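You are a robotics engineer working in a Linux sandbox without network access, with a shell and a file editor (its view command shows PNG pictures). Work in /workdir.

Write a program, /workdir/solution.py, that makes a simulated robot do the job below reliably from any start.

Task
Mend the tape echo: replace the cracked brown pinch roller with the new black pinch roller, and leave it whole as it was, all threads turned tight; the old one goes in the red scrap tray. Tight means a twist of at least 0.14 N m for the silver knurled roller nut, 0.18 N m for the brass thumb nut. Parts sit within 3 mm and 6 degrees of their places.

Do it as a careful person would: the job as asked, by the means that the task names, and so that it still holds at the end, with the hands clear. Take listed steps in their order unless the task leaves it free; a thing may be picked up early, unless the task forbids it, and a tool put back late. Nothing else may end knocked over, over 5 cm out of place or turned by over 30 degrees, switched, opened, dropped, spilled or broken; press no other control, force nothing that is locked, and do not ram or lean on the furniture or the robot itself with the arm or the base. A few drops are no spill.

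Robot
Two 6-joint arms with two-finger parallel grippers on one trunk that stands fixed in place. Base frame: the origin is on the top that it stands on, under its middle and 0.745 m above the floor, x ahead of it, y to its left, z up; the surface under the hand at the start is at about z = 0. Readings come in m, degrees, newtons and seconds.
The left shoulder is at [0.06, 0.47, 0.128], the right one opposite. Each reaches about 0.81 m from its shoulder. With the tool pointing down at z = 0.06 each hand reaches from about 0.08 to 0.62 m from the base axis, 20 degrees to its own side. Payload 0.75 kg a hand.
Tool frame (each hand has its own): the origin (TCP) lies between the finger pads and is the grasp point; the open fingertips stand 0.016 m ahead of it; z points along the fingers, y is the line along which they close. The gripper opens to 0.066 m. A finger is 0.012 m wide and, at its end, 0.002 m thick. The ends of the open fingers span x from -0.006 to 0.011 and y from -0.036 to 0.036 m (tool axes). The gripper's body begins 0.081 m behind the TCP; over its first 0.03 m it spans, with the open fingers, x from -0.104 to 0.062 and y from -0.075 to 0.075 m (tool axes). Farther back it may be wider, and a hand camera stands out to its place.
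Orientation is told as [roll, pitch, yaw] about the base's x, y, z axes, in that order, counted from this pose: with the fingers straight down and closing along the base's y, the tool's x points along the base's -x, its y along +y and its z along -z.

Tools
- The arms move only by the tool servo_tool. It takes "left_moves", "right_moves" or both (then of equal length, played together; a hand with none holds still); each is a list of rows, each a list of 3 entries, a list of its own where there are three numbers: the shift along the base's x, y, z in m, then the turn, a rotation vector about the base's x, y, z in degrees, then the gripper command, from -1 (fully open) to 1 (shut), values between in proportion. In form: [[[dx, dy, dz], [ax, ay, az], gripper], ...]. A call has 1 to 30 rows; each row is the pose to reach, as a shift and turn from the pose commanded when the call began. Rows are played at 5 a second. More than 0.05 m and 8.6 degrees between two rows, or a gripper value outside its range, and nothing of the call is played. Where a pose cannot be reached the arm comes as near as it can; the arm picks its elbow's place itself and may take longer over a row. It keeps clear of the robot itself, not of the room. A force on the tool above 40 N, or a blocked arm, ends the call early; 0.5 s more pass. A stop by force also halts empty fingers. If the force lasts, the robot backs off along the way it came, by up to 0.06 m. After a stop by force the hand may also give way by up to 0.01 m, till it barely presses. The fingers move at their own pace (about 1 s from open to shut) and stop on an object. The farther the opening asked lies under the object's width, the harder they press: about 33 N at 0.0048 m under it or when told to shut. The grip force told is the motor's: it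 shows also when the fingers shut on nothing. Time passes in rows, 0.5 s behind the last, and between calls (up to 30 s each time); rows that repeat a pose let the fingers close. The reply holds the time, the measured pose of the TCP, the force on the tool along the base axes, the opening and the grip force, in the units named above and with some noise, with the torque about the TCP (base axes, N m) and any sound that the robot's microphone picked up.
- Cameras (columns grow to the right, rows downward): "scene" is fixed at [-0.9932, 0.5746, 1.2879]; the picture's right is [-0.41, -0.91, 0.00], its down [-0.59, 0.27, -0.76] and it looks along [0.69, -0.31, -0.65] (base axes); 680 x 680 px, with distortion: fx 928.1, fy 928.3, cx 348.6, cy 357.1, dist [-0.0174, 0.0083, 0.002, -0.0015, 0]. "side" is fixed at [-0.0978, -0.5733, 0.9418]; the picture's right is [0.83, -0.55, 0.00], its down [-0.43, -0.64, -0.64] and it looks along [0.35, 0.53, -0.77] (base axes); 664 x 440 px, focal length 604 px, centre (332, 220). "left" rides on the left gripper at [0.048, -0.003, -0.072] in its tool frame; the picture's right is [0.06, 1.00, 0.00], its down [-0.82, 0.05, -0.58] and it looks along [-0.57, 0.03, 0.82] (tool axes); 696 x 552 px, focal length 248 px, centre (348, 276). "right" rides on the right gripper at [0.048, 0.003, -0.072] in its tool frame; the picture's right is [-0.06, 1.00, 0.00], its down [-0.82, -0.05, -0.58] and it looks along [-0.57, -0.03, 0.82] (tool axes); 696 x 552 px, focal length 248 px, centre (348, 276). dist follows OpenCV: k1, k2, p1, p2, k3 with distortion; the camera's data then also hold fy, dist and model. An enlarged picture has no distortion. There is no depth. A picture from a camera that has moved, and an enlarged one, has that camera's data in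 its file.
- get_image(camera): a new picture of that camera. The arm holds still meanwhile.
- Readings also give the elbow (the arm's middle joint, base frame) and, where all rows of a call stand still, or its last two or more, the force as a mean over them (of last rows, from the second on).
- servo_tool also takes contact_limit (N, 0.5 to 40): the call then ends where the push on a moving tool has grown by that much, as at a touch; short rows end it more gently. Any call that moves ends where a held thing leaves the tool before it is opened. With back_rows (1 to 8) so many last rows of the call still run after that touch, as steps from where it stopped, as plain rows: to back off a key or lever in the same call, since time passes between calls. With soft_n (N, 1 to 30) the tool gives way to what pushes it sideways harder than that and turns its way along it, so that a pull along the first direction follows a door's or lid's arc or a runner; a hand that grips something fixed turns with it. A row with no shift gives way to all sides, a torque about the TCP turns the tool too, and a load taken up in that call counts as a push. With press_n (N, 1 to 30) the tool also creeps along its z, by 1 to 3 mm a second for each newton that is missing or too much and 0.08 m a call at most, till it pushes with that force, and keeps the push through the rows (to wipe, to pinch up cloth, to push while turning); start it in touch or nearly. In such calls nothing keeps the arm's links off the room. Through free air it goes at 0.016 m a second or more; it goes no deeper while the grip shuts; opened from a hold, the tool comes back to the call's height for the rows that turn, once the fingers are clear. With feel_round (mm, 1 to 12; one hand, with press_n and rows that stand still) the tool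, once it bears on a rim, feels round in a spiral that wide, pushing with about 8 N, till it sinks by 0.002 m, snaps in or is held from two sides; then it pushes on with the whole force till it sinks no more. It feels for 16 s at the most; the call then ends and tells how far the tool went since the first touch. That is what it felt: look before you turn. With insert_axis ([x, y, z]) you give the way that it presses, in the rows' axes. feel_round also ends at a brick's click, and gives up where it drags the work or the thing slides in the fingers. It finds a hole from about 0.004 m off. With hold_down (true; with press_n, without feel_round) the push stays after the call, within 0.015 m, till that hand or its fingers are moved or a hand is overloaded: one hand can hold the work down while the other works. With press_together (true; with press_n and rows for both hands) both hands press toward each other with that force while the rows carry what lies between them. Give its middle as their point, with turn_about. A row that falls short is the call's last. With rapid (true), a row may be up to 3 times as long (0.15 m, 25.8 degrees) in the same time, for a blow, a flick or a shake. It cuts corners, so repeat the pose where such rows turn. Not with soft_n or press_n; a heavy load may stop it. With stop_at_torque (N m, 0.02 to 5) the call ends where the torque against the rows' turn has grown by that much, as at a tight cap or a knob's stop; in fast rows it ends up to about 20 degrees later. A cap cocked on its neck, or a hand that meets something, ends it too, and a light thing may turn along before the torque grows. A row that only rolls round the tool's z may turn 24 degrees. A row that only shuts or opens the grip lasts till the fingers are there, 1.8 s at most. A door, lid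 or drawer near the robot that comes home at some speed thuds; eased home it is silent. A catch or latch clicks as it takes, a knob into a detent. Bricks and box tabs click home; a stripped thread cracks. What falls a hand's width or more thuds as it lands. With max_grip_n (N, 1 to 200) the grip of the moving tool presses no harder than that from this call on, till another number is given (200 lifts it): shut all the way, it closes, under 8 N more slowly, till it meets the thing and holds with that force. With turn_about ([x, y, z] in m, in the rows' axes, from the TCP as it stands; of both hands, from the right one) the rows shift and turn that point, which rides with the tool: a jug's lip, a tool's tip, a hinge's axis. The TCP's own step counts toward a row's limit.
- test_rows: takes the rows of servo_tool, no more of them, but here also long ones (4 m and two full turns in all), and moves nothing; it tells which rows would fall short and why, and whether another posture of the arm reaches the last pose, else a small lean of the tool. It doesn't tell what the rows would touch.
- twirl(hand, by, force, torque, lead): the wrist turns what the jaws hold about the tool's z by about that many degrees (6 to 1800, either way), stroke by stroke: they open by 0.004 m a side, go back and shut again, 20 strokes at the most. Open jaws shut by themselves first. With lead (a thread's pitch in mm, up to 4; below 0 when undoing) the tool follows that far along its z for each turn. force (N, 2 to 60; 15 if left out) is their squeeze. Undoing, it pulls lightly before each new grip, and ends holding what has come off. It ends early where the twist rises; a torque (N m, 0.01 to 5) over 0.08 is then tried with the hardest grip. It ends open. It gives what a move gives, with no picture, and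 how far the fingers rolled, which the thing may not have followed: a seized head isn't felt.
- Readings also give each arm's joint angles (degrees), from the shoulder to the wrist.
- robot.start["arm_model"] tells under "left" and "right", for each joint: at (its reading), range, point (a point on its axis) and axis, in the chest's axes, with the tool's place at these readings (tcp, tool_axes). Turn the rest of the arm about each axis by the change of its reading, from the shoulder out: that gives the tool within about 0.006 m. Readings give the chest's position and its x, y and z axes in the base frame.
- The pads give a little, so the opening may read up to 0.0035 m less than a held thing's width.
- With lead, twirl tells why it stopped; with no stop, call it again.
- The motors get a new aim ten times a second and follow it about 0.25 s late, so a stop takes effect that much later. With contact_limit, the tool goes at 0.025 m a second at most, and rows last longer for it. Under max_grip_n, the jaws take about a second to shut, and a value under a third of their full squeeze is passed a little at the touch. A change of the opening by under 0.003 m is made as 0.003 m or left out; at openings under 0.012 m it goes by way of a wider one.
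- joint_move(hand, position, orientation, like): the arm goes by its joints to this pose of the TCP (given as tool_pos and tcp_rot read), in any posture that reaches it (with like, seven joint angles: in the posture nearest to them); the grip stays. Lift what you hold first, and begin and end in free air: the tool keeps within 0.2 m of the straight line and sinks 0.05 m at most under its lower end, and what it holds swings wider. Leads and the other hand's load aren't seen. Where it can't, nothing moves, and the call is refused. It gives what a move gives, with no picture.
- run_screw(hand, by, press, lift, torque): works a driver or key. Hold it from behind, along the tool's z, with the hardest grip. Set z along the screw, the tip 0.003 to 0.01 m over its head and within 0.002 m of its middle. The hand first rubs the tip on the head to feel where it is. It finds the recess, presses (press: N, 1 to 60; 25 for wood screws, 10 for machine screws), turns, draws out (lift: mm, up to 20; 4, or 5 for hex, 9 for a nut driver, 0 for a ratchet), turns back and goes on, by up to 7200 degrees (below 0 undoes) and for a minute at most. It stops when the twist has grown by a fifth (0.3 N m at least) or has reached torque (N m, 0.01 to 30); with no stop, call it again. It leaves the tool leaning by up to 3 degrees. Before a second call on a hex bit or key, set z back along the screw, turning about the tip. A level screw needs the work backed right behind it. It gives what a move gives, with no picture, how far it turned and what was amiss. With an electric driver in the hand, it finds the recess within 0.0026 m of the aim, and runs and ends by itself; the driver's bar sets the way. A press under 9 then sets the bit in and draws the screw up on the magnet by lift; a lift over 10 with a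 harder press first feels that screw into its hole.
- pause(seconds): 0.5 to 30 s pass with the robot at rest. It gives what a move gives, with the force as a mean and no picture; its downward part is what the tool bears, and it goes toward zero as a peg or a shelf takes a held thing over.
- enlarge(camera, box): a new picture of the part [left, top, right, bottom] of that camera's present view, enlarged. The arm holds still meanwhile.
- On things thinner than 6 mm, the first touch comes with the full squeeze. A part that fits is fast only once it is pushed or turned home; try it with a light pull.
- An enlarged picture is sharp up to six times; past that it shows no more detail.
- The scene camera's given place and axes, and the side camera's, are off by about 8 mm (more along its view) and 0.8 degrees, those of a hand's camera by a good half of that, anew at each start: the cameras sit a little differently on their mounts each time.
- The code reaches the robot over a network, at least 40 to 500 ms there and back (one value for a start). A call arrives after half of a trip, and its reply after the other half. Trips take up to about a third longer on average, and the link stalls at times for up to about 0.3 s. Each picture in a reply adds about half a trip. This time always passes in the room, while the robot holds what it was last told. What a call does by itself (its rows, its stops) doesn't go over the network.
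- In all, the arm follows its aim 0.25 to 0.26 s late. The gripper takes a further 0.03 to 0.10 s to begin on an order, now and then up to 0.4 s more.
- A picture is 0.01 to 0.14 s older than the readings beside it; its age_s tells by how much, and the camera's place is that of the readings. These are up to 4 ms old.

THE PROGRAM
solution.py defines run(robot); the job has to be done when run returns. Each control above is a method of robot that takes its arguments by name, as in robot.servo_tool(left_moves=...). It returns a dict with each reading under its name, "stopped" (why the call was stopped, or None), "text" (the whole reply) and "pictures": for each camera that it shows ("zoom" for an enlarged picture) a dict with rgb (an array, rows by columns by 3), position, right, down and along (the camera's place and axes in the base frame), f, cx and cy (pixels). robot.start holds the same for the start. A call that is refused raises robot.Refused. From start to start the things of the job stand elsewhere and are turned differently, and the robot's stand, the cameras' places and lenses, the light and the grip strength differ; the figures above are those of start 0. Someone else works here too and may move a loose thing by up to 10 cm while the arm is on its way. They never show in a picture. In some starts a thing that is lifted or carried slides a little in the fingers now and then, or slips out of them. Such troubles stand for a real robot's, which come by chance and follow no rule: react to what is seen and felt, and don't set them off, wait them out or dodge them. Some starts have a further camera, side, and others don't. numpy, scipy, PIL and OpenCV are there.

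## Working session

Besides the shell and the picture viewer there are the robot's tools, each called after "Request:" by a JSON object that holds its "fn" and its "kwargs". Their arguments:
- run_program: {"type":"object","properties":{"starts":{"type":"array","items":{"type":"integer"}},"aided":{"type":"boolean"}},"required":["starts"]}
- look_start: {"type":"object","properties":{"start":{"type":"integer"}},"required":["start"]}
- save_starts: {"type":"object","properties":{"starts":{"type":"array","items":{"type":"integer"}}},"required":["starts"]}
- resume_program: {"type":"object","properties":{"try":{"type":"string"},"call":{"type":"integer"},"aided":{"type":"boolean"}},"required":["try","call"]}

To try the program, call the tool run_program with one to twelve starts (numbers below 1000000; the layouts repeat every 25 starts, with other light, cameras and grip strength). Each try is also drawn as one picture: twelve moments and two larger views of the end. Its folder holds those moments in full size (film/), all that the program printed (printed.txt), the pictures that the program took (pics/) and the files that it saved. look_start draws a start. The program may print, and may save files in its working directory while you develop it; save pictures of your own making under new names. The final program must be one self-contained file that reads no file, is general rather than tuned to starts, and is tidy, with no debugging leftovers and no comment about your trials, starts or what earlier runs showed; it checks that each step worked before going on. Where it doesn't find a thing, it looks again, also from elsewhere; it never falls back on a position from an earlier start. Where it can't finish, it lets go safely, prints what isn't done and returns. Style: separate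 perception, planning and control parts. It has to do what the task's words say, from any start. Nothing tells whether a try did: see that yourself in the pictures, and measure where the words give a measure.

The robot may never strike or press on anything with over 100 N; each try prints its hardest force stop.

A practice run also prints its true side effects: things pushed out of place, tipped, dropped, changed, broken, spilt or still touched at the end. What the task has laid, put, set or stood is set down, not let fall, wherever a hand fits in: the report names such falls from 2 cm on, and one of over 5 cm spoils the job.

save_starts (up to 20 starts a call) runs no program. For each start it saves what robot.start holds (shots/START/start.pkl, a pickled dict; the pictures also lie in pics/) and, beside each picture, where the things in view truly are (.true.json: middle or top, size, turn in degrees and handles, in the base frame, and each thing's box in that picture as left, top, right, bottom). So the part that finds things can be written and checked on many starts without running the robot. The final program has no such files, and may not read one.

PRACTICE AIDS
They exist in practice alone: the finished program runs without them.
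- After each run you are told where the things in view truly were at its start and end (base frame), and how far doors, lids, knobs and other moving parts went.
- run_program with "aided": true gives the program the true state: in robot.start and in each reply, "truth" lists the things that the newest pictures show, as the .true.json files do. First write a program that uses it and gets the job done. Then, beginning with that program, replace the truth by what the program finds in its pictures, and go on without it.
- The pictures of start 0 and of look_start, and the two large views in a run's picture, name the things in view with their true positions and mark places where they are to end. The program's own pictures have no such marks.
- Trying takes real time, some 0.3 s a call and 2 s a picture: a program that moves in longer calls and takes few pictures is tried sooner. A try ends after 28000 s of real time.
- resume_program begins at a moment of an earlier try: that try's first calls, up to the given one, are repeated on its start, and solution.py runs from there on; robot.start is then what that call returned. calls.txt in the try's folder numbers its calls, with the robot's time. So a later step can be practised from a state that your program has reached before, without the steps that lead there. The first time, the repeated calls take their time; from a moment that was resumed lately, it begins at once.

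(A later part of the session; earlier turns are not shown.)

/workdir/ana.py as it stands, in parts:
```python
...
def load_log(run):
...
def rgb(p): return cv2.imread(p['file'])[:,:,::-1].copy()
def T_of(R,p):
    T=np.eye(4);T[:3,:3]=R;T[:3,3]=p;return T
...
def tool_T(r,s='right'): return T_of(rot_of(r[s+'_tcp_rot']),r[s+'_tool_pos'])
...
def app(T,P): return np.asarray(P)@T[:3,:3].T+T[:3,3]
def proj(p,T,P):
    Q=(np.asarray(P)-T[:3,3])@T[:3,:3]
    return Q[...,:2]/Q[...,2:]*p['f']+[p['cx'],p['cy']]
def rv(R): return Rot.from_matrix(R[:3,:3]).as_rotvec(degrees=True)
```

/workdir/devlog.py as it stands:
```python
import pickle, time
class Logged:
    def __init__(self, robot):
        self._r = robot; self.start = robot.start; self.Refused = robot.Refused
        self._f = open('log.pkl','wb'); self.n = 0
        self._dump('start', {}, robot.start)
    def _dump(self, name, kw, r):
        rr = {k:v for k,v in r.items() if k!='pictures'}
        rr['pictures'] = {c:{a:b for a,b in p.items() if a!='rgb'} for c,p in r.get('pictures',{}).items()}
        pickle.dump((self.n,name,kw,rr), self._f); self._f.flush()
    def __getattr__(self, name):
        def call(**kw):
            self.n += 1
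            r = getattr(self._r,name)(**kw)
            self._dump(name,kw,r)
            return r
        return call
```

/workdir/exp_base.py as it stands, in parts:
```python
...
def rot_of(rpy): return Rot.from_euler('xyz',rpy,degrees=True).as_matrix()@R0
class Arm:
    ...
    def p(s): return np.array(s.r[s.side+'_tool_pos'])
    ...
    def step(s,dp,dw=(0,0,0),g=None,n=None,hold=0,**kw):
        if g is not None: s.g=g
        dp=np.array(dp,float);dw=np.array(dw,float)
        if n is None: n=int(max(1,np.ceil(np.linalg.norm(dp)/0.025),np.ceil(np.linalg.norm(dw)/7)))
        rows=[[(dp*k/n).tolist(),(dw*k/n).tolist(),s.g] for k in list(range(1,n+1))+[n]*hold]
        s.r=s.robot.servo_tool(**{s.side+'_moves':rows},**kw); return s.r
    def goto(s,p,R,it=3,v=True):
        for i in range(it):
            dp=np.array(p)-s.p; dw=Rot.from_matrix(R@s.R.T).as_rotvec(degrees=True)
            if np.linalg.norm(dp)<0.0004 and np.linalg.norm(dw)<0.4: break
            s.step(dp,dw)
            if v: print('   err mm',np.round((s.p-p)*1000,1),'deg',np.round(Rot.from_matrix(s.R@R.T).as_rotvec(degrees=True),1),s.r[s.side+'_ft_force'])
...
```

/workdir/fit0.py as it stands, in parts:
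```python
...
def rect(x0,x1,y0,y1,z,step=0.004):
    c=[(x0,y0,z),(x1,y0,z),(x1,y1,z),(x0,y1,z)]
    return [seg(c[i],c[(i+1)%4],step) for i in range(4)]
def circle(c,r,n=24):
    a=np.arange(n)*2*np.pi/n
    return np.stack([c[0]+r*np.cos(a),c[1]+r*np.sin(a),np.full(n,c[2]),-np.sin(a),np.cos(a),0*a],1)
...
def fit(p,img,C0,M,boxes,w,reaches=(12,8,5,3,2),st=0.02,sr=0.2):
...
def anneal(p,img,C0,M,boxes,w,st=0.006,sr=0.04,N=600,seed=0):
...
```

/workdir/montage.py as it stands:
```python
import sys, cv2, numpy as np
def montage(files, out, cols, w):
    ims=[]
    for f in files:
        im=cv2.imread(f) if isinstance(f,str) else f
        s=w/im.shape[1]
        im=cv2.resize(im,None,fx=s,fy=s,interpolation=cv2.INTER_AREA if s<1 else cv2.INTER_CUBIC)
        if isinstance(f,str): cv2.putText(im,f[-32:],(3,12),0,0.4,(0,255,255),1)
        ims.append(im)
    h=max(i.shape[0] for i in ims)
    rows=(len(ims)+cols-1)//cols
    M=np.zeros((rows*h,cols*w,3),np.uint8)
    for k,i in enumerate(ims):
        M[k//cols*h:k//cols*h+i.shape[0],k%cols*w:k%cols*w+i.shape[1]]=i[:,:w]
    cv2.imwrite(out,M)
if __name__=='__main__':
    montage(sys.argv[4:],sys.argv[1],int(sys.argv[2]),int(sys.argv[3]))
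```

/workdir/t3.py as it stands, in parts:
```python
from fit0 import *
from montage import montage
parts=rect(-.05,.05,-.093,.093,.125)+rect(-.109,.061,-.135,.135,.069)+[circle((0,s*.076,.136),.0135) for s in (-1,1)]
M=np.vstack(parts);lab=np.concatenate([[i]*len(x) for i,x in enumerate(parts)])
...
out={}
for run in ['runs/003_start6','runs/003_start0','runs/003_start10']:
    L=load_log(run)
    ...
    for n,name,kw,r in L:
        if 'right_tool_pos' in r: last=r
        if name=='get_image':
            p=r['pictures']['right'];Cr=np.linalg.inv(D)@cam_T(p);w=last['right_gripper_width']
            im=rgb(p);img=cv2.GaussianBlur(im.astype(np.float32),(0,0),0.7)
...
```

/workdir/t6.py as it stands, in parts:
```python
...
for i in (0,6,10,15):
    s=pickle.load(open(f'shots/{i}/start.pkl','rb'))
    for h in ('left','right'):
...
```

View /workdir/tmp/m1.png

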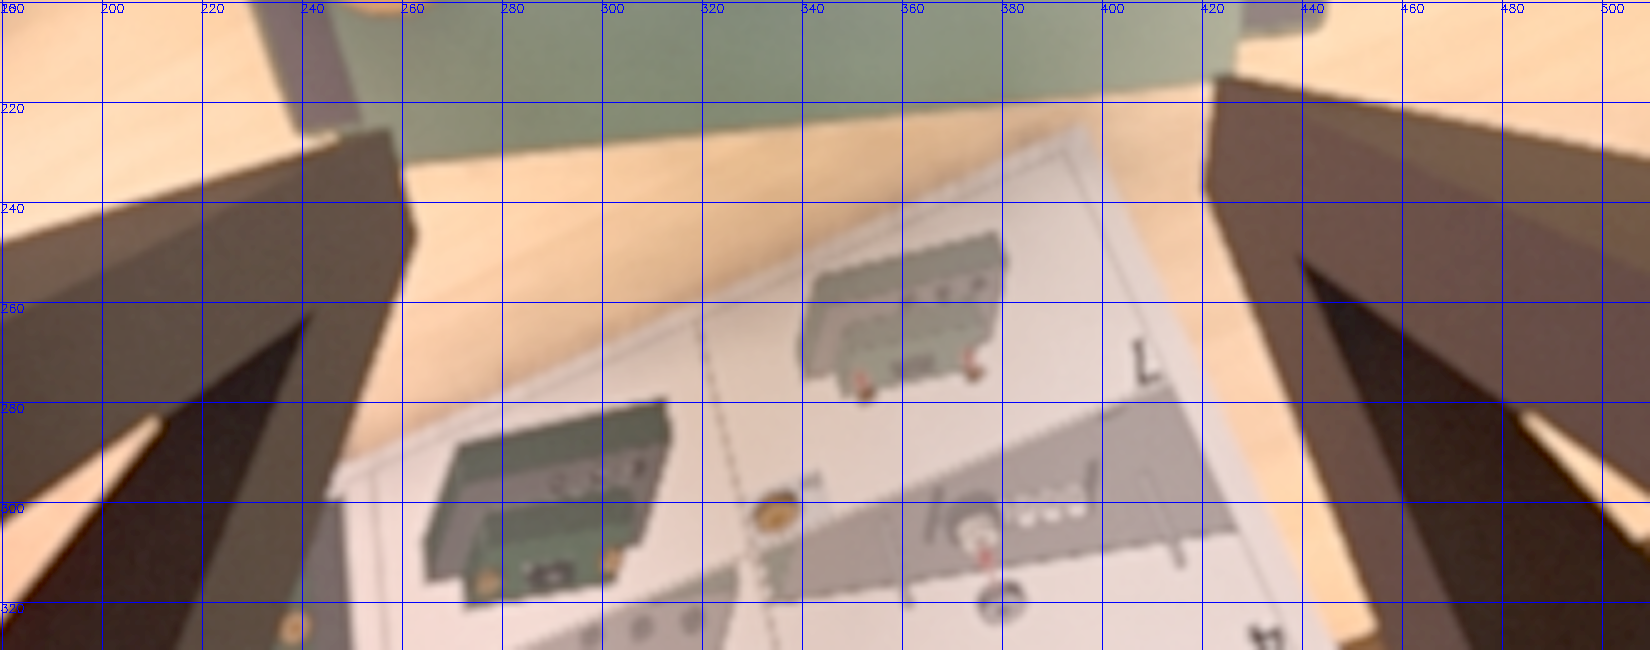

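```bash
cd /workdir; cat > t7.py <<'EOF'
from fit0 import *
import fit0
from scipy.optimize import least_squares
from scipy.sparse import lil_matrix
fit0.finger_mask=lambda uv,w: np.zeros(len(uv),bool)
X0={'right':T_of(Rot.from_rotvec([-26.85,-28.5,90.2],degrees=True).as_matrix(),[.0478,.0031,-.0715]),'left':T_of(Rot.from_rotvec([-28.05,-26.4,83.6],degrees=True).as_matrix(),[.0478,-.0031,-.0718])}
L=load_log('runs/003_start10');p=[r['pictures']['right'] for n,name,kw,r in L if name=='get_image'][0]
X=X0['right'].copy();X[:3,3]+=[-.0011,.0026,-.002]
def back(uv,y):
    d=X[:3,:3]@np.r_[(np.array(uv)-[p['cx'],p['cy']])/p['f'],1];return X[:3,3]+d*(y-X[1,3])/d[1]
pts={}
for nm,l,r,y in [('A',(257.5,225),(423,214.5),0),('B',(263,247),(420,237),0),('C',(240,316),(455,324),0.0003),('D',(180,248),(510,231),.012),('E',(242,262),(439,251),0)]:
    a,b=back(l,-.033-y),back(r,.033+y);print(nm,a,b);pts[nm]=(a*[1,-1,1]+b)/2-[0,.033,0]
th=np.r_[pts['A'],pts['B'],pts['B']+(pts['C']-pts['B'])*1.3,pts['A']+[0,.002,0],pts['D']]
def model(th,w):
    A,B,C,A2,D=th.reshape(5,3);o=[]
    for s in (-1,1):
        for a,b,t in ((A,B,np.linspace(.2,.8,8)),(B,C,np.linspace(.08,1,20)),(A2,D,np.linspace(.1,1,20))):
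            P=a+t[:,None]*(b-a)+[0,w/2,0];d=(b-a)/np.linalg.norm(b-a)
            o.append(np.hstack([P*[1,s,1],np.tile(d*[1,s,1],(len(P),1))]))
    return np.vstack(o)
V=[]
for i in range(20):
    s=pickle.load(open(f'shots/{i}/start.pkl','rb'))
    for h in ('left','right'): V.append(dict(p=s['pictures'][h],im=s['pictures'][h]['rgb'],h=h,w=.066,key=(i,h)))
for i in (0,6,10):
    last=None;k=0
    for n,name,kw,r in load_log(f'runs/003_start{i}'):
        if 'right_tool_pos' in r: last=r
        if name=='get_image':
            k+=1
            if k in (1,3,13,15,17,18,19): V.append(dict(p=r['pictures']['right'],im=rgb(r['pictures']['right']),h='right',w=[.066,.0495,.033,.0165][max(0,k-16)],key=(i,'right')))
keys=sorted({v['key'] for v in V});cam={k:np.zeros(6) for k in keys}
def camT(k,x): return X0[k[1]]@T_of(Rot.from_rotvec(x[3:]).as_matrix(),x[:3])
for rnd in range(3):
    for v in V:
        img=cv2.GaussianBlur(v['im'].astype(np.float32),(0,0),.7);M=model(th,v['w']);C=camT(v['key'],cam[v['key']])
        if rnd==0: C=anneal(v['p'],img,C,M,[],0,.004,.005)
        C,v['idx'],v['tg'],v['nn'],r,sd=fit(v['p'],img,C,M,[],0,(4,3,2),.005,.005)
        if rnd==0 and v['w']==.066:
            d=np.linalg.inv(X0[v['h']])@C;cam[v['key']]=np.r_[d[:3,3],Rot.from_matrix(d[:3,:3]).as_rotvec()]
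    th0=th.copy()
    def res(x):
        o=[(x[:15]-th0)*100,(x[15:].reshape(-1,6)/[.003,.003,.003,.005,.005,.005]).ravel()*.3]
        for v in V:
            j=15+6*keys.index(v['key']);o.append(((proj(v['p'],camT(v['key'],x[j:j+6]),model(x[:15],v['w'])[v['idx'],:3])-v['tg'])*v['nn']).sum(1))
        return np.concatenate(o)
    x=np.r_[th,np.ravel([cam[k] for k in keys])];N=len(res(x));S=lil_matrix((N,len(x)));S.setdiag(1);k=len(x)
    for v in V:
        j=15+6*keys.index(v['key']);S[k:k+len(v['idx']),:15]=1;S[k:k+len(v['idx']),j:j+6]=1;k+=len(v['idx'])
    s=least_squares(res,x,loss='soft_l1',f_scale=.4,jac_sparsity=S,x_scale=1e-3,max_nfev=30)
    th=s.x[:15];cam=dict(zip(keys,s.x[15:].reshape(-1,6)))
    print(np.round(th.reshape(5,3)*1000,2).tolist(),'res',np.percentile(abs(s.fun[len(x):]),[50,90,97]))
c=np.array([(camT(k,cam[k])-X0[k[1]])[:3,3] for k in keys])*1000;print(c.mean(0),c.std(0),abs(c).max(0),np.degrees(np.std([cam[k][3:] for k in keys],0)))
for i in (0,6,10): print(i,c[keys.index((i,'right'))],np.degrees(cam[(i,'right')][3:]))
EOF
time python3 t7.py
```

```text
A [ 0.0085 -0.033   0.0197] [0.0088 0.033  0.0202]
B [-0.001  -0.033   0.0189] [-0.0012  0.033   0.0207]
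C [-0.0088 -0.0333 -0.0142] [-0.0073  0.0333 -0.0231]
D [ 0.015 -0.045 -0.01 ] [ 0.0176  0.045  -0.0157]
E [ 0.0043 -0.033  -0.0017] [ 0.0052  0.033  -0.0026]
[[15.73, 0.23, 17.18], [-0.83, 0.27, 17.27], [-13.64, 3.89, -16.3], [5.1, -4.49, 35.36], [11.2, 8.37, 5.13]] res [0.089  0.4017 0.9466]
[[13.9, 0.15, 16.18], [-0.52, 0.15, 16.71], [3.49, -1.1, 25.23], [-2.12, -21.73, 72.53], [-0.58, -17.55, 64.51]] res [0.092  0.5848 1.3254]
[[11.02, -0.01, 15.58], [0.97, 0.35, 17.07], [31.48, -9.22, 90.12], [-44.81, -152.78, 306.37], [-26.2, -119.53, 226.01]] res [0.3023 1.5751 2.3077]
[ 0.3703  0.0094 -1.0115] [4.0199 2.9374 5.3143] [ 7.1162  5.7919 13.9631] [0.5429 0.4583 0.6011]
0 [ 5.0565  1.3297 -6.2029] [ 0.1374 -0.1758 -0.2798]
6 [-7.1162  4.4258  2.502 ] [ 0.3566 -0.066  -0.877 ]
10 [-3.8609  1.6076 -7.2019] [ 1.418   0.6267 -0.12  ]
real	0m44.657s
user	0m43.511s
sys	0m1.254s
```

```bash
cd /workdir; python3 - <<'EOF'
s=open('t7.py').read()
s=s.replace("def model(th,w):","th=np.array([.007,0,.016,-.003,0,.016,-.010,.0005,-.02,.007,.002,.016,.015,.012,-.012])\ndef model(th,w):")
s=s.replace("th0=th.copy()","th0=th.copy() if rnd==0 else th0")
s=s.replace("(x[:15]-th0)*100","(x[:15]-th0)*[1e5,1e2,1e2, 1e2,1e2,1e2, 1e2,1e2,1e6, 1e2,1e2,1e6, 1e2,1e2,1e6]")
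s=s.replace("o=[(x[:15]-th0)*[1e5,","o=[(x[:15]-th0)*[1e2,")
s=s.replace("    A,B,C,A2,D=th.reshape(5,3);o=[]","    A,B,C,A2,D=th.reshape(5,3).copy();o=[];A[1:]=B[1:];A2[0]=A[0];A2[2]=A[2]")
s=s.replace("        if rnd==0: C=anneal","        if rnd<2: C=anneal").replace("if rnd==0 and v['w']==.066","if v['w']==.066").replace("range(3)","range(4)")
s=s.replace("max_nfev=30","max_nfev=60,tr_options=dict(atol=1e-9,btol=1e-9)")
open('t7.py','w').write(s)
EOF
time python3 t7.py | tail -8
```

```text
[[9.42, 0.0, 16.0], [-0.31, 0.36, 12.36], [-10.93, 3.06, -20.0], [7.0, 2.72, 16.0], [14.87, 11.61, -12.0]] res [0.1376 0.7683 2.2208]
[[9.17, 0.0, 16.0], [-0.61, 0.15, 15.53], [-13.24, 3.59, -20.0], [7.0, 2.35, 16.0], [14.85, 13.73, -12.0]] res [0.0771 0.3868 0.8302]
[[9.09, 0.0, 16.0], [-0.69, 0.15, 15.93], [-13.61, 3.7, -20.0], [7.0, 2.35, 16.0], [14.76, 14.16, -12.0]] res [0.0758 0.3895 0.8206]
[[9.11, 0.0, 16.0], [-0.66, 0.15, 15.86], [-13.58, 3.7, -20.0], [7.0, 2.38, 16.0], [14.77, 14.14, -12.0]] res [0.0753 0.3901 0.8046]
[ 0.2897  0.2382 -1.5888] [4.0771 2.9641 5.4586] [ 9.9392  6.7963 15.6264] [0.3147 0.4442 0.2955]
0 [ 5.6824  1.3363 -6.521 ] [-0.0187 -0.1813 -0.1539]
6 [-5.9388  4.1198  2.2419] [ 0.13   -0.1253  0.0719]
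10 [-1.0006  3.2542 -6.8232] [ 0.4165 -0.3049  0.3565]
real	0m46.528s
user	0m45.868s
sys	0m0.920s
```

```bash
cd /workdir
cat > e2.py <<'EOF'
def run(robot):
    robot=Logged(robot)
    A=Arm(robot,'right')
    R=rot_of((0,0,10))
    A.goto([.23,-.15,.23],R,it=1,v=False)
    for i in range(4): A.r=robot.pause(seconds=1)
    A.step((0,0,-.03))
    for i in range(3): A.r=robot.pause(seconds=1)
    for i in range(3): A.step((0,0,0))
    for ax in range(3):
        for sg in (1,-1):
            for i in range(10):
                d=np.zeros(3);d[ax]=sg*.001;A.step(d)
    for amp in (.003,.006):
      for rep in range(2):
        A.step((0,0,.02 if rep else -.02))
        rows=[[[0,0,amp*k],[0,0,0],-1] for k in (1,-1,.6,-.6,.3,-.3,0)]
        A.r=robot.servo_tool(right_moves=rows)
    A.step((0,0,.02));A.step((0,0,-.02),n=10);A.step((0,0,.02),n=10);A.step((0,0,-.02),n=1,hold=10)
EOF
cat devlog.py exp_base.py e2.py > solution.py
```

```text
(no output)
```

Request:
{"fn": "run_program", "kwargs": {"starts": [6]}}

```text
start 6: the program ran to its end; ended at 99 s after 84 calls; force stops 0; side effects: none; picture: runs/004_start6/film.png
truly, at the start (base frame, m): tape echo deck middle [0.205, -0.172, 0.069], turned -67.0 degrees; new black pinch roller middle [0.21, -0.451, 0.015], turned 107.0 degrees; green deck lid middle [0.227, -0.163, 0.109], turned -67.0 degrees; brass thumb nut middle [0.197, -0.093, 0.13], turned -67.0 degrees; brass thumb nut middle [0.257, -0.233, 0.131], turned -67.0 degrees; echo scrap top [0.245, 0.169, 0.004], turned -101.0 degrees; yellow tour t-shirt middle [0.356, 0.486, 0.031], its own corners (two of the hem, then the upper outer ends) [[0.368, 0.454, 0.009], [0.375, 0.48, 0.001], [0.443, 0.544, 0.001], [0.257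, 0.459, 0.002]], the middle of its top edge [0.34, 0.53, 0.002], 21% lying open; tape echo leaflet middle [0.539, -0.385, 0.133], turned -93.0 degrees; spare part board middle [0.244, -0.403, 0.009], turned -92.0 degrees; red scrap tray middle [0.245, 0.169, 0.015], turned -101.0 degrees
truly, at the end (base frame, m): tape echo deck middle [0.205, -0.172, 0.069], turned -67.0 degrees; new black pinch roller middle [0.21, -0.451, 0.015], turned 107.0 degrees; green deck lid middle [0.227, -0.163, 0.109], turned -67.0 degrees; brass thumb nut middle [0.197, -0.093, 0.13], turned -67.0 degrees; brass thumb nut middle [0.257, -0.233, 0.131], turned -67.0 degrees; echo scrap top [0.245, 0.169, 0.004], turned -101.0 degrees; yellow tour t-shirt middle [0.356, 0.486, 0.031], its own corners (two of the hem, then the upper outer ends) [[0.368, 0.454, 0.009], [0.375, 0.48, 0.001], [0.443, 0.544, 0.001], [0.257, 0.459, 0.002]], the middle of its top edge [0.34, 0.53, 0.002], 21% lying open; spare part board middle [0.244, -0.403, 0.009], turned -92.0 degrees; red scrap tray middle [0.245, 0.169, 0.015], turned -101.0 degrees; tape echo leaflet middle [0.539, -0.385, 0.133], turned -93.0 degrees
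```

```bash
cd /workdir; cat > t8.py <<'EOF'
from ana import *
import sys
L=load_log(sorted(glob.glob('runs/*'))[-1])
c=np.array(L[0][3]['right_tool_pos']);p0=None
for n,name,kw,r in L[1:]:
    d=np.array(kw['right_moves'][-1][0]) if name=='servo_tool' else np.zeros(3)
    c=c+d
    if p0 is None: p0=c.copy()
    f=lambda v:' '.join('%6.1f'%x for x in v)
    print(n,name[0],len(kw.get('right_moves',[])),'c',f((c-p0)*1e3),'| e',f((r['right_tool_pos']-c)*1e3),'|',f(r['right_tcp_rot']))
EOF
python3 t8.py
```

```text
1 s 12 c    0.0    0.0    0.0 | e   -1.2   -4.4   -0.7 |   -0.5   -0.1   10.0
2 p 0 c    0.0    0.0    0.0 | e   -1.5   -3.3   -0.8 |   -0.4   -0.1   10.1
3 p 0 c    0.0    0.0    0.0 | e   -1.5   -2.9   -0.6 |   -0.4   -0.2   10.1
4 p 0 c    0.0    0.0    0.0 | e   -1.3   -2.5   -0.7 |   -0.4   -0.2   10.1
5 p 0 c    0.0    0.0    0.0 | e   -1.2   -2.2   -0.5 |   -0.3   -0.3   10.1
6 s 2 c    0.0    0.0  -30.0 | e   -0.6   -1.5    4.1 |    0.1   -0.6   10.1
7 p 0 c    0.0    0.0  -30.0 | e   -0.8   -1.4    3.2 |    0.0   -0.5   10.1
8 p 0 c    0.0    0.0  -30.0 | e   -1.0   -1.5    2.7 |    0.0   -0.5   10.1
9 p 0 c    0.0    0.0  -30.0 | e   -1.1   -1.6    2.4 |   -0.1   -0.5   10.1
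10 s 1 c    0.0    0.0  -30.0 | e   -1.1   -1.6    2.2 |   -0.1   -0.5   10.1
11 s 1 c    0.0    0.0  -30.0 | e   -1.2   -1.6    2.1 |   -0.1   -0.5   10.1
12 s 1 c    0.0    0.0  -30.0 | e   -1.2   -1.6    1.9 |   -0.1   -0.4   10.1
13 s 1 c    1.0    0.0  -30.0 | e   -2.3   -1.4    1.3 |   -0.2   -0.4   10.1
14 s 1 c    2.0    0.0  -30.0 | e   -3.2   -1.3    1.3 |   -0.2   -0.4   10.1
15 s 1 c    3.0    0.0  -30.0 | e   -3.5   -1.5    0.9 |   -0.2   -0.4   10.1
16 s 1 c    4.0    0.0  -30.0 | e   -3.4   -1.8    0.0 |   -0.3   -0.3   10.1
17 s 1 c    5.0    0.0  -30.0 | e   -3.2   -2.0   -0.6 |   -0.4   -0.3   10.1
18 s 1 c    6.0    0.0  -30.0 | e   -3.5   -2.2   -0.6 |   -0.4   -0.3   10.1
19 s 1 c    7.0    0.0  -30.0 | e   -3.8   -2.6   -0.5 |   -0.4   -0.3   10.1
20 s 1 c    8.0    0.0  -30.0 | e   -3.9   -2.7   -0.5 |   -0.4   -0.3   10.1
21 s 1 c    9.0    0.0  -30.0 | e   -4.7   -2.5   -0.4 |   -0.3   -0.3   10.1
22 s 1 c   10.0    0.0  -30.0 | e   -4.5   -2.9   -0.6 |   -0.4   -0.3   10.2
23 s 1 c    9.0    0.0  -30.0 | e   -3.4   -2.8   -0.4 |   -0.3   -0.3   10.1
24 s 1 c    8.0    0.0  -30.0 | e   -2.3   -2.7   -0.4 |   -0.3   -0.3   10.1
25 s 1 c    7.0    0.0  -30.0 | e   -1.2   -2.5   -0.3 |   -0.3   -0.3   10.1
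26 s 1 c    6.0    0.0  -30.0 | e   -0.5   -2.0   -0.4 |   -0.3   -0.3   10.1
27 s 1 c    5.0    0.0  -30.0 | e   -0.6   -1.5   -0.6 |   -0.3   -0.3   10.1
28 s 1 c    4.0    0.0  -30.0 | e   -0.7   -1.0   -0.5 |   -0.3   -0.3   10.0
29 s 1 c    3.0    0.0  -30.0 | e   -0.3   -0.7   -0.5 |   -0.3   -0.3   10.0
30 s 1 c    2.0    0.0  -30.0 | e   -0.5    0.1   -0.9 |   -0.3   -0.3   10.1
31 s 1 c    1.0    0.0  -30.0 | e   -0.5    0.2   -1.2 |   -0.4   -0.2   10.1
32 s 1 c    0.0    0.0  -30.0 | e   -0.7    0.0   -1.8 |   -0.5   -0.2   10.1
33 s 1 c    0.0    1.0  -30.0 | e   -0.9   -1.0   -2.0 |   -0.5   -0.1   10.1
34 s 1 c    0.0    2.0  -30.0 | e   -0.9   -2.0   -2.0 |   -0.5   -0.1   10.1
35 s 1 c    0.0    3.0  -30.0 | e   -1.6   -2.5   -2.1 |   -0.5   -0.2   10.1
36 s 1 c    0.0    4.0  -30.0 | e   -1.6   -2.7   -1.3 |   -0.4   -0.3   10.1
37 s 1 c    0.0    5.0  -30.0 | e   -1.6   -2.9   -0.5 |   -0.3   -0.3   10.1
38 s 1 c    0.0    6.0  -30.0 | e   -1.6   -3.7   -0.4 |   -0.3   -0.4   10.1
39 s 1 c    0.0    7.0  -30.0 | e   -1.7   -3.9   -0.7 |   -0.3   -0.3   10.1
40 s 1 c    0.0    8.0  -30.0 | e   -1.7   -3.8   -0.4 |   -0.2   -0.4   10.1
41 s 1 c    0.0    9.0  -30.0 | e   -1.7   -3.1   -0.8 |   -0.2   -0.4   10.1
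42 s 1 c    0.0   10.0  -30.0 | e   -1.7   -2.9   -1.2 |   -0.3   -0.4   10.1
43 s 1 c    0.0    9.0  -30.0 | e   -1.9   -1.4   -1.4 |   -0.3   -0.3   10.1
44 s 1 c    0.0    8.0  -30.0 | e   -1.9   -0.4   -1.1 |   -0.3   -0.4   10.1
45 s 1 c    0.0    7.0  -30.0 | e   -1.9    0.6   -1.2 |   -0.3   -0.3   10.1
46 s 1 c    0.0    6.0  -30.0 | e   -1.9    1.5   -1.3 |   -0.3   -0.3   10.1
47 s 1 c    0.0    5.0  -30.0 | e   -1.8    2.3   -1.4 |   -0.3   -0.3   10.1
48 s 1 c    0.0    4.0  -30.0 | e   -1.8    2.3   -2.8 |   -0.5   -0.2   10.2
49 s 1 c    0.0    3.0  -30.0 | e   -1.8    2.3   -4.0 |   -0.7    0.0   10.2
50 s 1 c    0.0    2.0  -30.0 | e   -1.9    1.9   -5.4 |   -0.9    0.1   10.2
51 s 1 c    0.0    1.0  -30.0 | e   -1.9    2.7   -5.5 |   -0.9    0.1   10.2
52 s 1 c    0.0    0.0  -30.0 | e   -2.1    2.1   -7.4 |   -1.2    0.3   10.2
53 s 1 c    0.0    0.0  -29.0 | e   -1.8    1.8   -8.4 |   -1.2    0.3   10.2
54 s 1 c    0.0    0.0  -28.0 | e   -1.5    1.8   -9.3 |   -1.2    0.3   10.2
55 s 1 c    0.0    0.0  -27.0 | e   -1.5    1.7  -10.1 |   -1.2    0.3   10.2
56 s 1 c    0.0    0.0  -26.0 | e   -1.4    0.5  -10.8 |   -1.4    0.5   10.2
57 s 1 c    0.0    0.0  -25.0 | e   -1.9    0.2  -10.9 |   -1.4    0.5   10.2
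58 s 1 c    0.0    0.0  -24.0 | e   -1.6    0.5  -10.5 |   -1.4    0.5   10.2
59 s 1 c    0.0    0.0  -23.0 | e   -1.5    0.6   -9.8 |   -1.4    0.5   10.1
60 s 1 c    0.0    0.0  -22.0 | e   -1.6    0.3  -10.2 |   -1.5    0.5   10.1
61 s 1 c    0.0    0.0  -21.0 | e   -1.7    0.5   -9.8 |   -1.4    0.5   10.1
62 s 1 c    0.0    0.0  -20.0 | e   -1.4    0.4   -9.9 |   -1.4    0.5   10.1
63 s 1 c    0.0    0.0  -21.0 | e   -1.3    0.5   -8.5 |   -1.4    0.5   10.1
64 s 1 c    0.0    0.0  -22.0 | e   -1.3    0.4   -7.4 |   -1.3    0.5   10.1
65 s 1 c    0.0    0.0  -23.0 | e   -1.1    0.9   -6.3 |   -1.2    0.3   10.1
66 s 1 c    0.0    0.0  -24.0 | e   -0.8    1.6   -5.1 |   -1.1    0.2   10.1
67 s 1 c    0.0    0.0  -25.0 | e   -0.7    1.5   -4.8 |   -1.0    0.2   10.1
68 s 1 c    0.0    0.0  -26.0 | e   -0.6    1.4   -4.3 |   -1.0    0.2   10.1
69 s 1 c    0.0    0.0  -27.0 | e   -0.8    1.5   -3.7 |   -1.0    0.2   10.1
70 s 1 c    0.0    0.0  -28.0 | e   -1.0    0.8   -4.8 |   -1.0    0.2   10.1
71 s 1 c    0.0    0.0  -29.0 | e   -0.8    1.2   -4.0 |   -0.9    0.1   10.1
72 s 1 c    0.0    0.0  -30.0 | e   -0.8    1.2   -3.6 |   -0.9    0.1   10.1
73 s 1 c    0.0    0.0  -50.0 | e   -1.0    0.7   -0.2 |   -0.5   -0.2   10.1
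74 s 7 c    0.0    0.0  -50.0 | e   -1.4    0.1   -2.5 |   -0.6   -0.1   10.1
75 s 1 c    0.0    0.0  -30.0 | e   -1.5   -0.5   -8.5 |   -1.1    0.3   10.1
76 s 7 c    0.0    0.0  -30.0 | e   -1.8   -0.3   -6.2 |   -1.1    0.3   10.1
77 s 1 c    0.0    0.0  -50.0 | e   -1.0    0.7    1.3 |   -0.5   -0.2   10.1
78 s 7 c    0.0    0.0  -50.0 | e   -1.3    0.0   -2.5 |   -0.5   -0.2   10.1
79 s 1 c    0.0    0.0  -30.0 | e   -2.0   -0.9   -9.5 |   -1.2    0.3   10.1
80 s 7 c    0.0    0.0  -30.0 | e   -1.4    0.3   -5.8 |   -1.0    0.2   10.1
81 s 1 c    0.0    0.0  -10.0 | e   -1.1    0.7   -7.7 |   -1.2    0.3   10.1
82 s 10 c    0.0    0.0  -30.0 | e   -1.1    0.5   -3.7 |   -0.8    0.1   10.1
83 s 10 c    0.0    0.0  -10.0 | e   -1.4    0.1   -7.9 |   -1.2    0.3   10.1
84 s 11 c    0.0    0.0  -30.0 | e   -1.2    0.2   -3.2 |   -0.9    0.1   10.1
```

```bash
cd /workdir; cat >> ana.py <<'EOF'
def axes_of(st,q,side='right'):
    am=st['arm_model'][side];chest=np.array(st['chest position']);T=np.eye(4);pts=[];ax=[]
    for j in (0,1,3,4,5,6):
        a=np.array(am['axis'][j]);a/=np.linalg.norm(a);c=np.array(am['point'][j])+chest
        pts.append(app(T,c));ax.append(T[:3,:3]@a)
        R=Rot.from_rotvec(a*np.radians(q[j]-am['at'][j])).as_matrix();T=T@T_of(R,c-R@c)
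    return np.array(pts),np.array(ax)
def jac(st,r,side='right'):
    pts,ax=axes_of(st,r[side+'_joint angles'],side)
    return np.vstack([np.cross(ax,np.array(r[side+'_tool_pos'])-pts).T,ax.T])
EOF
cat > t9.py <<'EOF'
from ana import *
import matplotlib; matplotlib.use('Agg'); import matplotlib.pyplot as plt
fig,AX=plt.subplots(4,6,figsize=(18,10))
for row,run in enumerate(['runs/004_start6','runs/003_start6','runs/003_start0','runs/003_start10']):
    L=load_log(run);st=L[0][3];C=tool_T(st);prev=tool_T(st);S=[];D=[];TT=[]
    for n,name,kw,r in L[1:]:
        if name!='servo_tool': 
            if name=='pause': prev=tool_T(r)
            continue
        d=kw['right_moves'][-1];C=T_of(Rot.from_rotvec(d[1],degrees=True).as_matrix()@C[:3,:3],C[:3,3]+d[0])
        T=tool_T(r);J=jac(st,r)
        tw=lambda A,B:np.r_[(A-B)[:3,3],np.radians(rv(A@np.linalg.inv(B)))]
        S.append(np.degrees(np.linalg.solve(J,tw(C,T))));D.append(np.degrees(np.linalg.solve(J,tw(T,prev))));prev=T
    S=np.array(S);D=np.array(D)
    for j in range(6):
        AX[row,j].scatter(np.arange(len(S)),S[:,j],c=np.clip(D[:,j],-.25,.25),cmap='coolwarm',vmin=-.25,vmax=.25,s=25,edgecolors='k',linewidths=.3);AX[row,j].grid()
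plt.tight_layout();plt.savefig('tmp/m1.png',dpi=85)
EOF
python3 t9.py; ls -la --time-style=full-iso runs/004_start6 | head
```

```text
total 1132
drwxr-xr-x 4 agent agent   4096 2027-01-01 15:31:18.338609235 +0000 .
drwxr-xr-x 7 agent agent   4096 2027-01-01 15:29:52.874606112 +0000 ..
-rw-r--r-- 1 agent agent   1716 1970-01-01 00:00:00.000000000 +0000 calls.txt
drwxr-xr-x 2 agent agent   4096 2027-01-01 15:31:18.314609235 +0000 film
-rw-r--r-- 1 agent agent 961690 1970-01-01 00:00:00.000000000 +0000 film.png
-rw-r--r-- 1 agent agent 169890 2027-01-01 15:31:12.346609016 +0000 log.pkl
drwxr-xr-x 2 agent agent   4096 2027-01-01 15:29:53.184442095 +0000 pics
-rw-r--r-- 1 agent agent      0 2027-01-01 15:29:53.141911027 +0000 printed.txt
-rw-r--r-- 1 agent agent   3021 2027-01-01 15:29:52.879510553 +0000 solution.py
Traceback (most recent call last):
  File "/workdir/t9.py", line 2, in <module>
    import matplotlib; matplotlib.use('Agg'); import matplotlib.pyplot as plt
    ^^^^^^^^^^^^^^^^^
ModuleNotFoundError: No module named 'matplotlib'
```

```bash
cd /workdir; cat >> ana.py <<'EOF'
def scatter(x,y,c=None,title='',W=300,H=220,line=False):
    im=np.full((H,W,3),255,np.uint8);x=np.array(x,float);y=np.array(y,float)
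    x0,x1,y0,y1=x.min(),x.max()+1e-9,y.min(),y.max()+1e-9
    U=lambda a,b:(int(35+(a-x0)/(x1-x0)*(W-42)),int(H-15-(b-y0)/(y1-y0)*(H-32)))
    for v in np.linspace(y0,y1,5): cv2.line(im,U(x0,v),U(x1,v),(220,220,220));cv2.putText(im,'%.2g'%v,(0,U(x0,v)[1]+3),0,.33,(0,0,0))
    cv2.putText(im,title,(40,11),0,.4,(0,0,0));cv2.putText(im,'%.3g'%x0,(30,H-2),0,.33,(0,0,0));cv2.putText(im,'%.3g'%x1,(W-35,H-2),0,.33,(0,0,0))
    if line: cv2.polylines(im,[np.int32([U(a,b) for a,b in zip(x,y)])],False,(150,150,150))
    for i,(a,b) in enumerate(zip(x,y)):
        k=0 if c is None else c[i]
        cv2.circle(im,U(a,b),2,(0,0,255) if k>0 else (255,0,0) if k<0 else (130,130,130),-1)
    return im
EOF
python3 - <<'EOF'
s=open('/workdir/t9.py').read()
s=s.replace("import matplotlib; matplotlib.use('Agg'); import matplotlib.pyplot as plt\nfig,AX=plt.subplots(4,6,figsize=(18,10))","from montage import montage\nims=[]")
s=s[:s.index("        AX[row,j]")]+"        ims.append(scatter(np.arange(len(S)),S[:,j],np.trunc(D[:,j]/[.07,.1,.12,.2,.2,.3][j]),f'{run[5:]} j{j}'))\nmontage(ims,'tmp/m1.png',6,300)\n"
open('/workdir/t9.py','w').write(s)
EOF
python3 t9.py
```

```text
(no output)
```

View /workdir/tmp/m1.png

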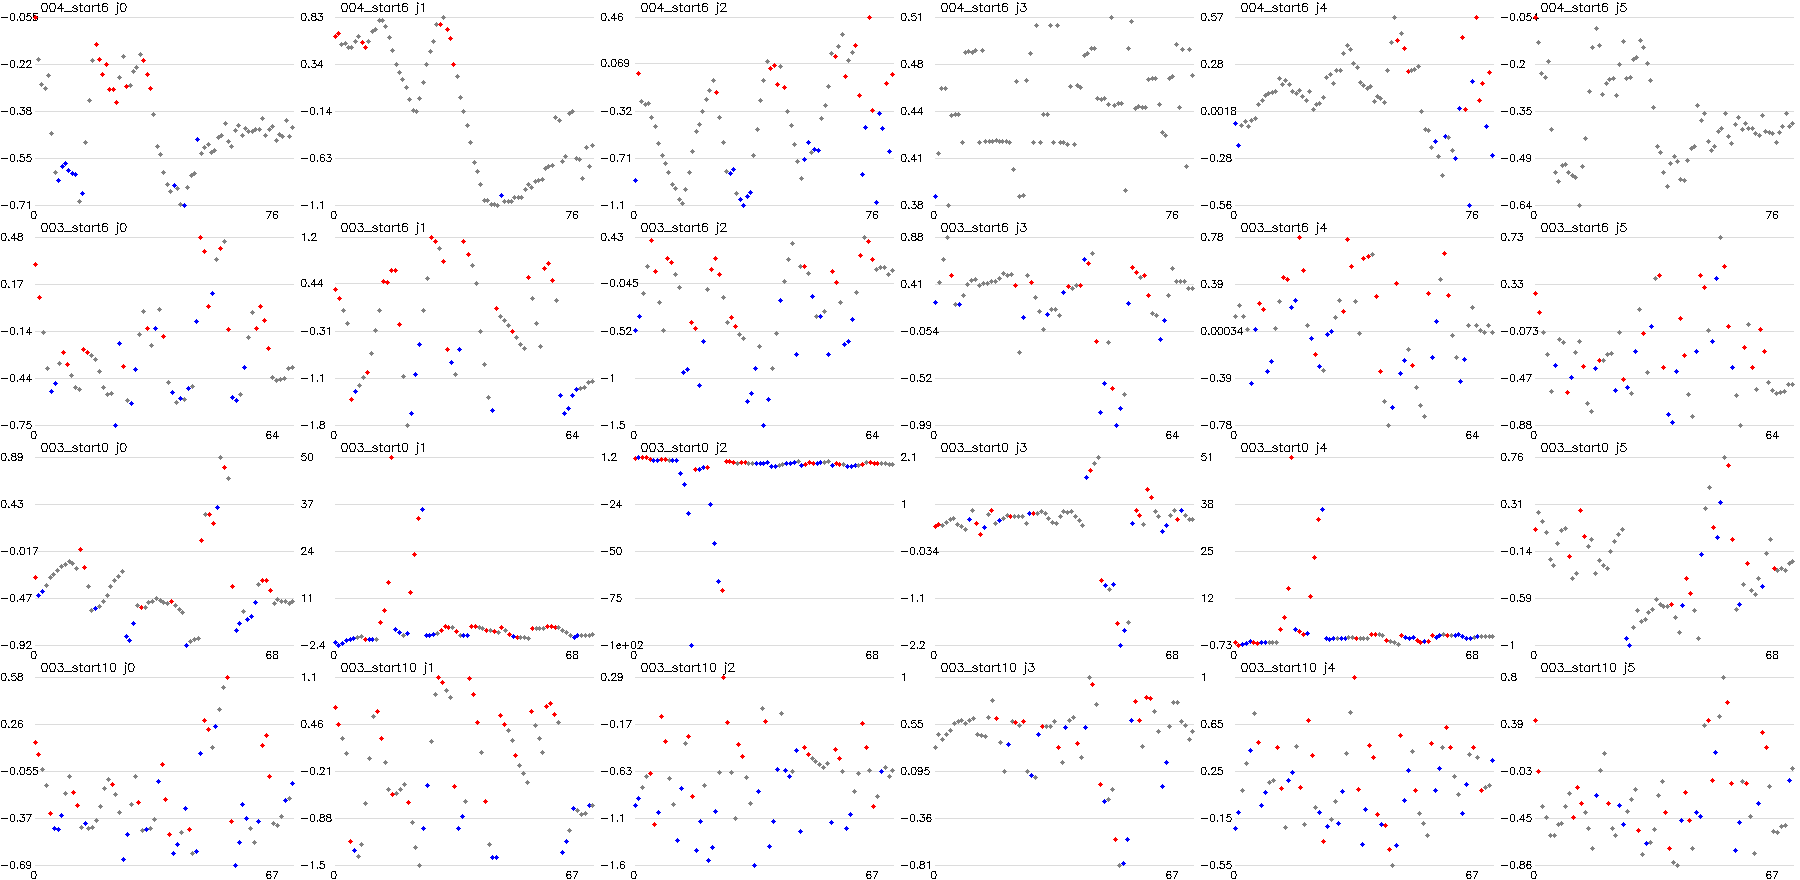

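```bash
cd /workdir
python3 -c "
import json,glob,numpy as np
for i in range(20):
    T={}
    for f in glob.glob(f'shots/{i}/pics/*.true.json'):
        for t in json.load(open(f))['things']:
            T[(t['name'],tuple(t.get('centre',t.get('top',[]))))]=t
    d=lambda c,s:np.hypot(c[0]-.06,c[1]-s*.47)
    print(i,' | '.join('%s R%.2f L%.2f'%(k[0].split()[-1][:5],d(k[1],-1),d(k[1],1)) for k in sorted(T) if k[0] in ('brass thumb nut','green deck lid','new black pinch roller','echo scrap')))
"
```

```text
0 nut R0.39 L0.58 | nut R0.54 L0.45 | scrap R0.79 L0.20 | lid R0.47 L0.52 | rolle R0.28 L0.72
1 nut R0.48 L0.57 | nut R0.37 L0.72 | scrap R0.65 L0.35 | lid R0.42 L0.64 | rolle R0.19 L0.94
2 nut R0.43 L0.54 | nut R0.36 L0.68 | scrap R0.61 L0.39 | lid R0.39 L0.61 | rolle R0.27 L0.85
3 nut R0.28 L0.76 | nut R0.43 L0.64 | scrap R0.63 L0.36 | lid R0.36 L0.70 | rolle R0.14 L0.93
4 nut R0.42 L0.60 | nut R0.38 L0.74 | scrap R0.64 L0.37 | lid R0.40 L0.67 | rolle R0.14 L0.94
5 nut R0.48 L0.54 | nut R0.35 L0.68 | scrap R0.62 L0.37 | lid R0.41 L0.61 | rolle R0.21 L0.88
6 nut R0.40 L0.58 | nut R0.31 L0.73 | scrap R0.67 L0.35 | lid R0.35 L0.65 | rolle R0.15 L0.93
7 nut R0.44 L0.58 | nut R0.39 L0.72 | scrap R0.67 L0.37 | lid R0.41 L0.65 | rolle R0.26 L0.86
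8 nut R0.44 L0.54 | nut R0.34 L0.69 | scrap R0.64 L0.35 | lid R0.39 L0.61 | rolle R0.18 L0.83
9 nut R0.50 L0.49 | nut R0.38 L0.64 | scrap R0.71 L0.25 | lid R0.44 L0.57 | rolle R0.21 L0.82
10 nut R0.31 L0.81 | nut R0.44 L0.70 | scrap R0.57 L0.43 | lid R0.37 L0.76 | rolle R0.19 L0.99
11 nut R0.43 L0.61 | nut R0.36 L0.76 | scrap R0.64 L0.39 | lid R0.39 L0.68 | rolle R0.20 L0.93
12 nut R0.37 L0.63 | nut R0.52 L0.50 | scrap R0.71 L0.34 | lid R0.44 L0.56 | rolle R0.19 L0.86
13 nut R0.31 L0.73 | nut R0.45 L0.60 | scrap R0.60 L0.41 | lid R0.38 L0.67 | rolle R0.17 L0.92
14 nut R0.46 L0.61 | nut R0.37 L0.76 | scrap R0.66 L0.37 | lid R0.41 L0.69 | rolle R0.16 L0.90
15 nut R0.51 L0.50 | nut R0.41 L0.66 | scrap R0.70 L0.32 | lid R0.46 L0.58 | rolle R0.24 L0.80
16 nut R0.34 L0.64 | nut R0.50 L0.52 | scrap R0.70 L0.28 | lid R0.42 L0.58 | rolle R0.30 L0.78
17 nut R0.40 L0.58 | nut R0.27 L0.73 | scrap R0.67 L0.37 | lid R0.33 L0.66 | rolle R0.24 L0.90
18 nut R0.39 L0.58 | nut R0.30 L0.73 | scrap R0.61 L0.38 | lid R0.34 L0.66 | rolle R0.14 L0.90
19 nut R0.38 L0.67 | nut R0.51 L0.53 | scrap R0.70 L0.34 | lid R0.44 L0.60 | rolle R0.22 L0.81
```

```bash
cd /workdir; cat > t10.py <<'EOF'
from ana import *
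from montage import montage
ims=[]
for row,run in enumerate(['runs/004_start6','runs/003_start6','runs/003_start0','runs/003_start10']):
    L=load_log(run);st=L[0][3];C=tool_T(st);prev=tool_T(st);S=[];D=[];TT=[]
    for n,name,kw,r in L[1:]:
        if name!='servo_tool': 
            if name=='pause': prev=tool_T(r)
            continue
        d=kw['right_moves'][-1];C=T_of(Rot.from_rotvec(d[1],degrees=True).as_matrix()@C[:3,:3],C[:3,3]+d[0])
        T=tool_T(r);J=jac(st,r)
        tw=lambda A,B:np.r_[(A-B)[:3,3],np.radians(rv(A@np.linalg.inv(B)))]
        s=np.degrees(np.linalg.solve(J,tw(C,T)));dd=np.degrees(np.linalg.solve(J,tw(T,prev)));prev=T
        if abs(s).max()<3 and not 55<n<76 or row==0: S.append(s);D.append(dd);TT.append(J.T@np.r_[r['right_ft_force'],r['right_moment']])
    S=np.array(S);D=np.array(D);TT=np.array(TT)
    for j in range(6):
        k=np.polyfit(S[:,j],TT[:,j],1)
        ims.append(scatter(S[:,j],TT[:,j],np.trunc(D[:,j]/[.07,.1,.12,.2,.2,.3][j]),f'{run[5:]} j{j} K={k[0]:.2f}'))
montage(ims,'tmp/m1.png',6,300)
EOF
python3 t10.py
```

```text
(no output)
```

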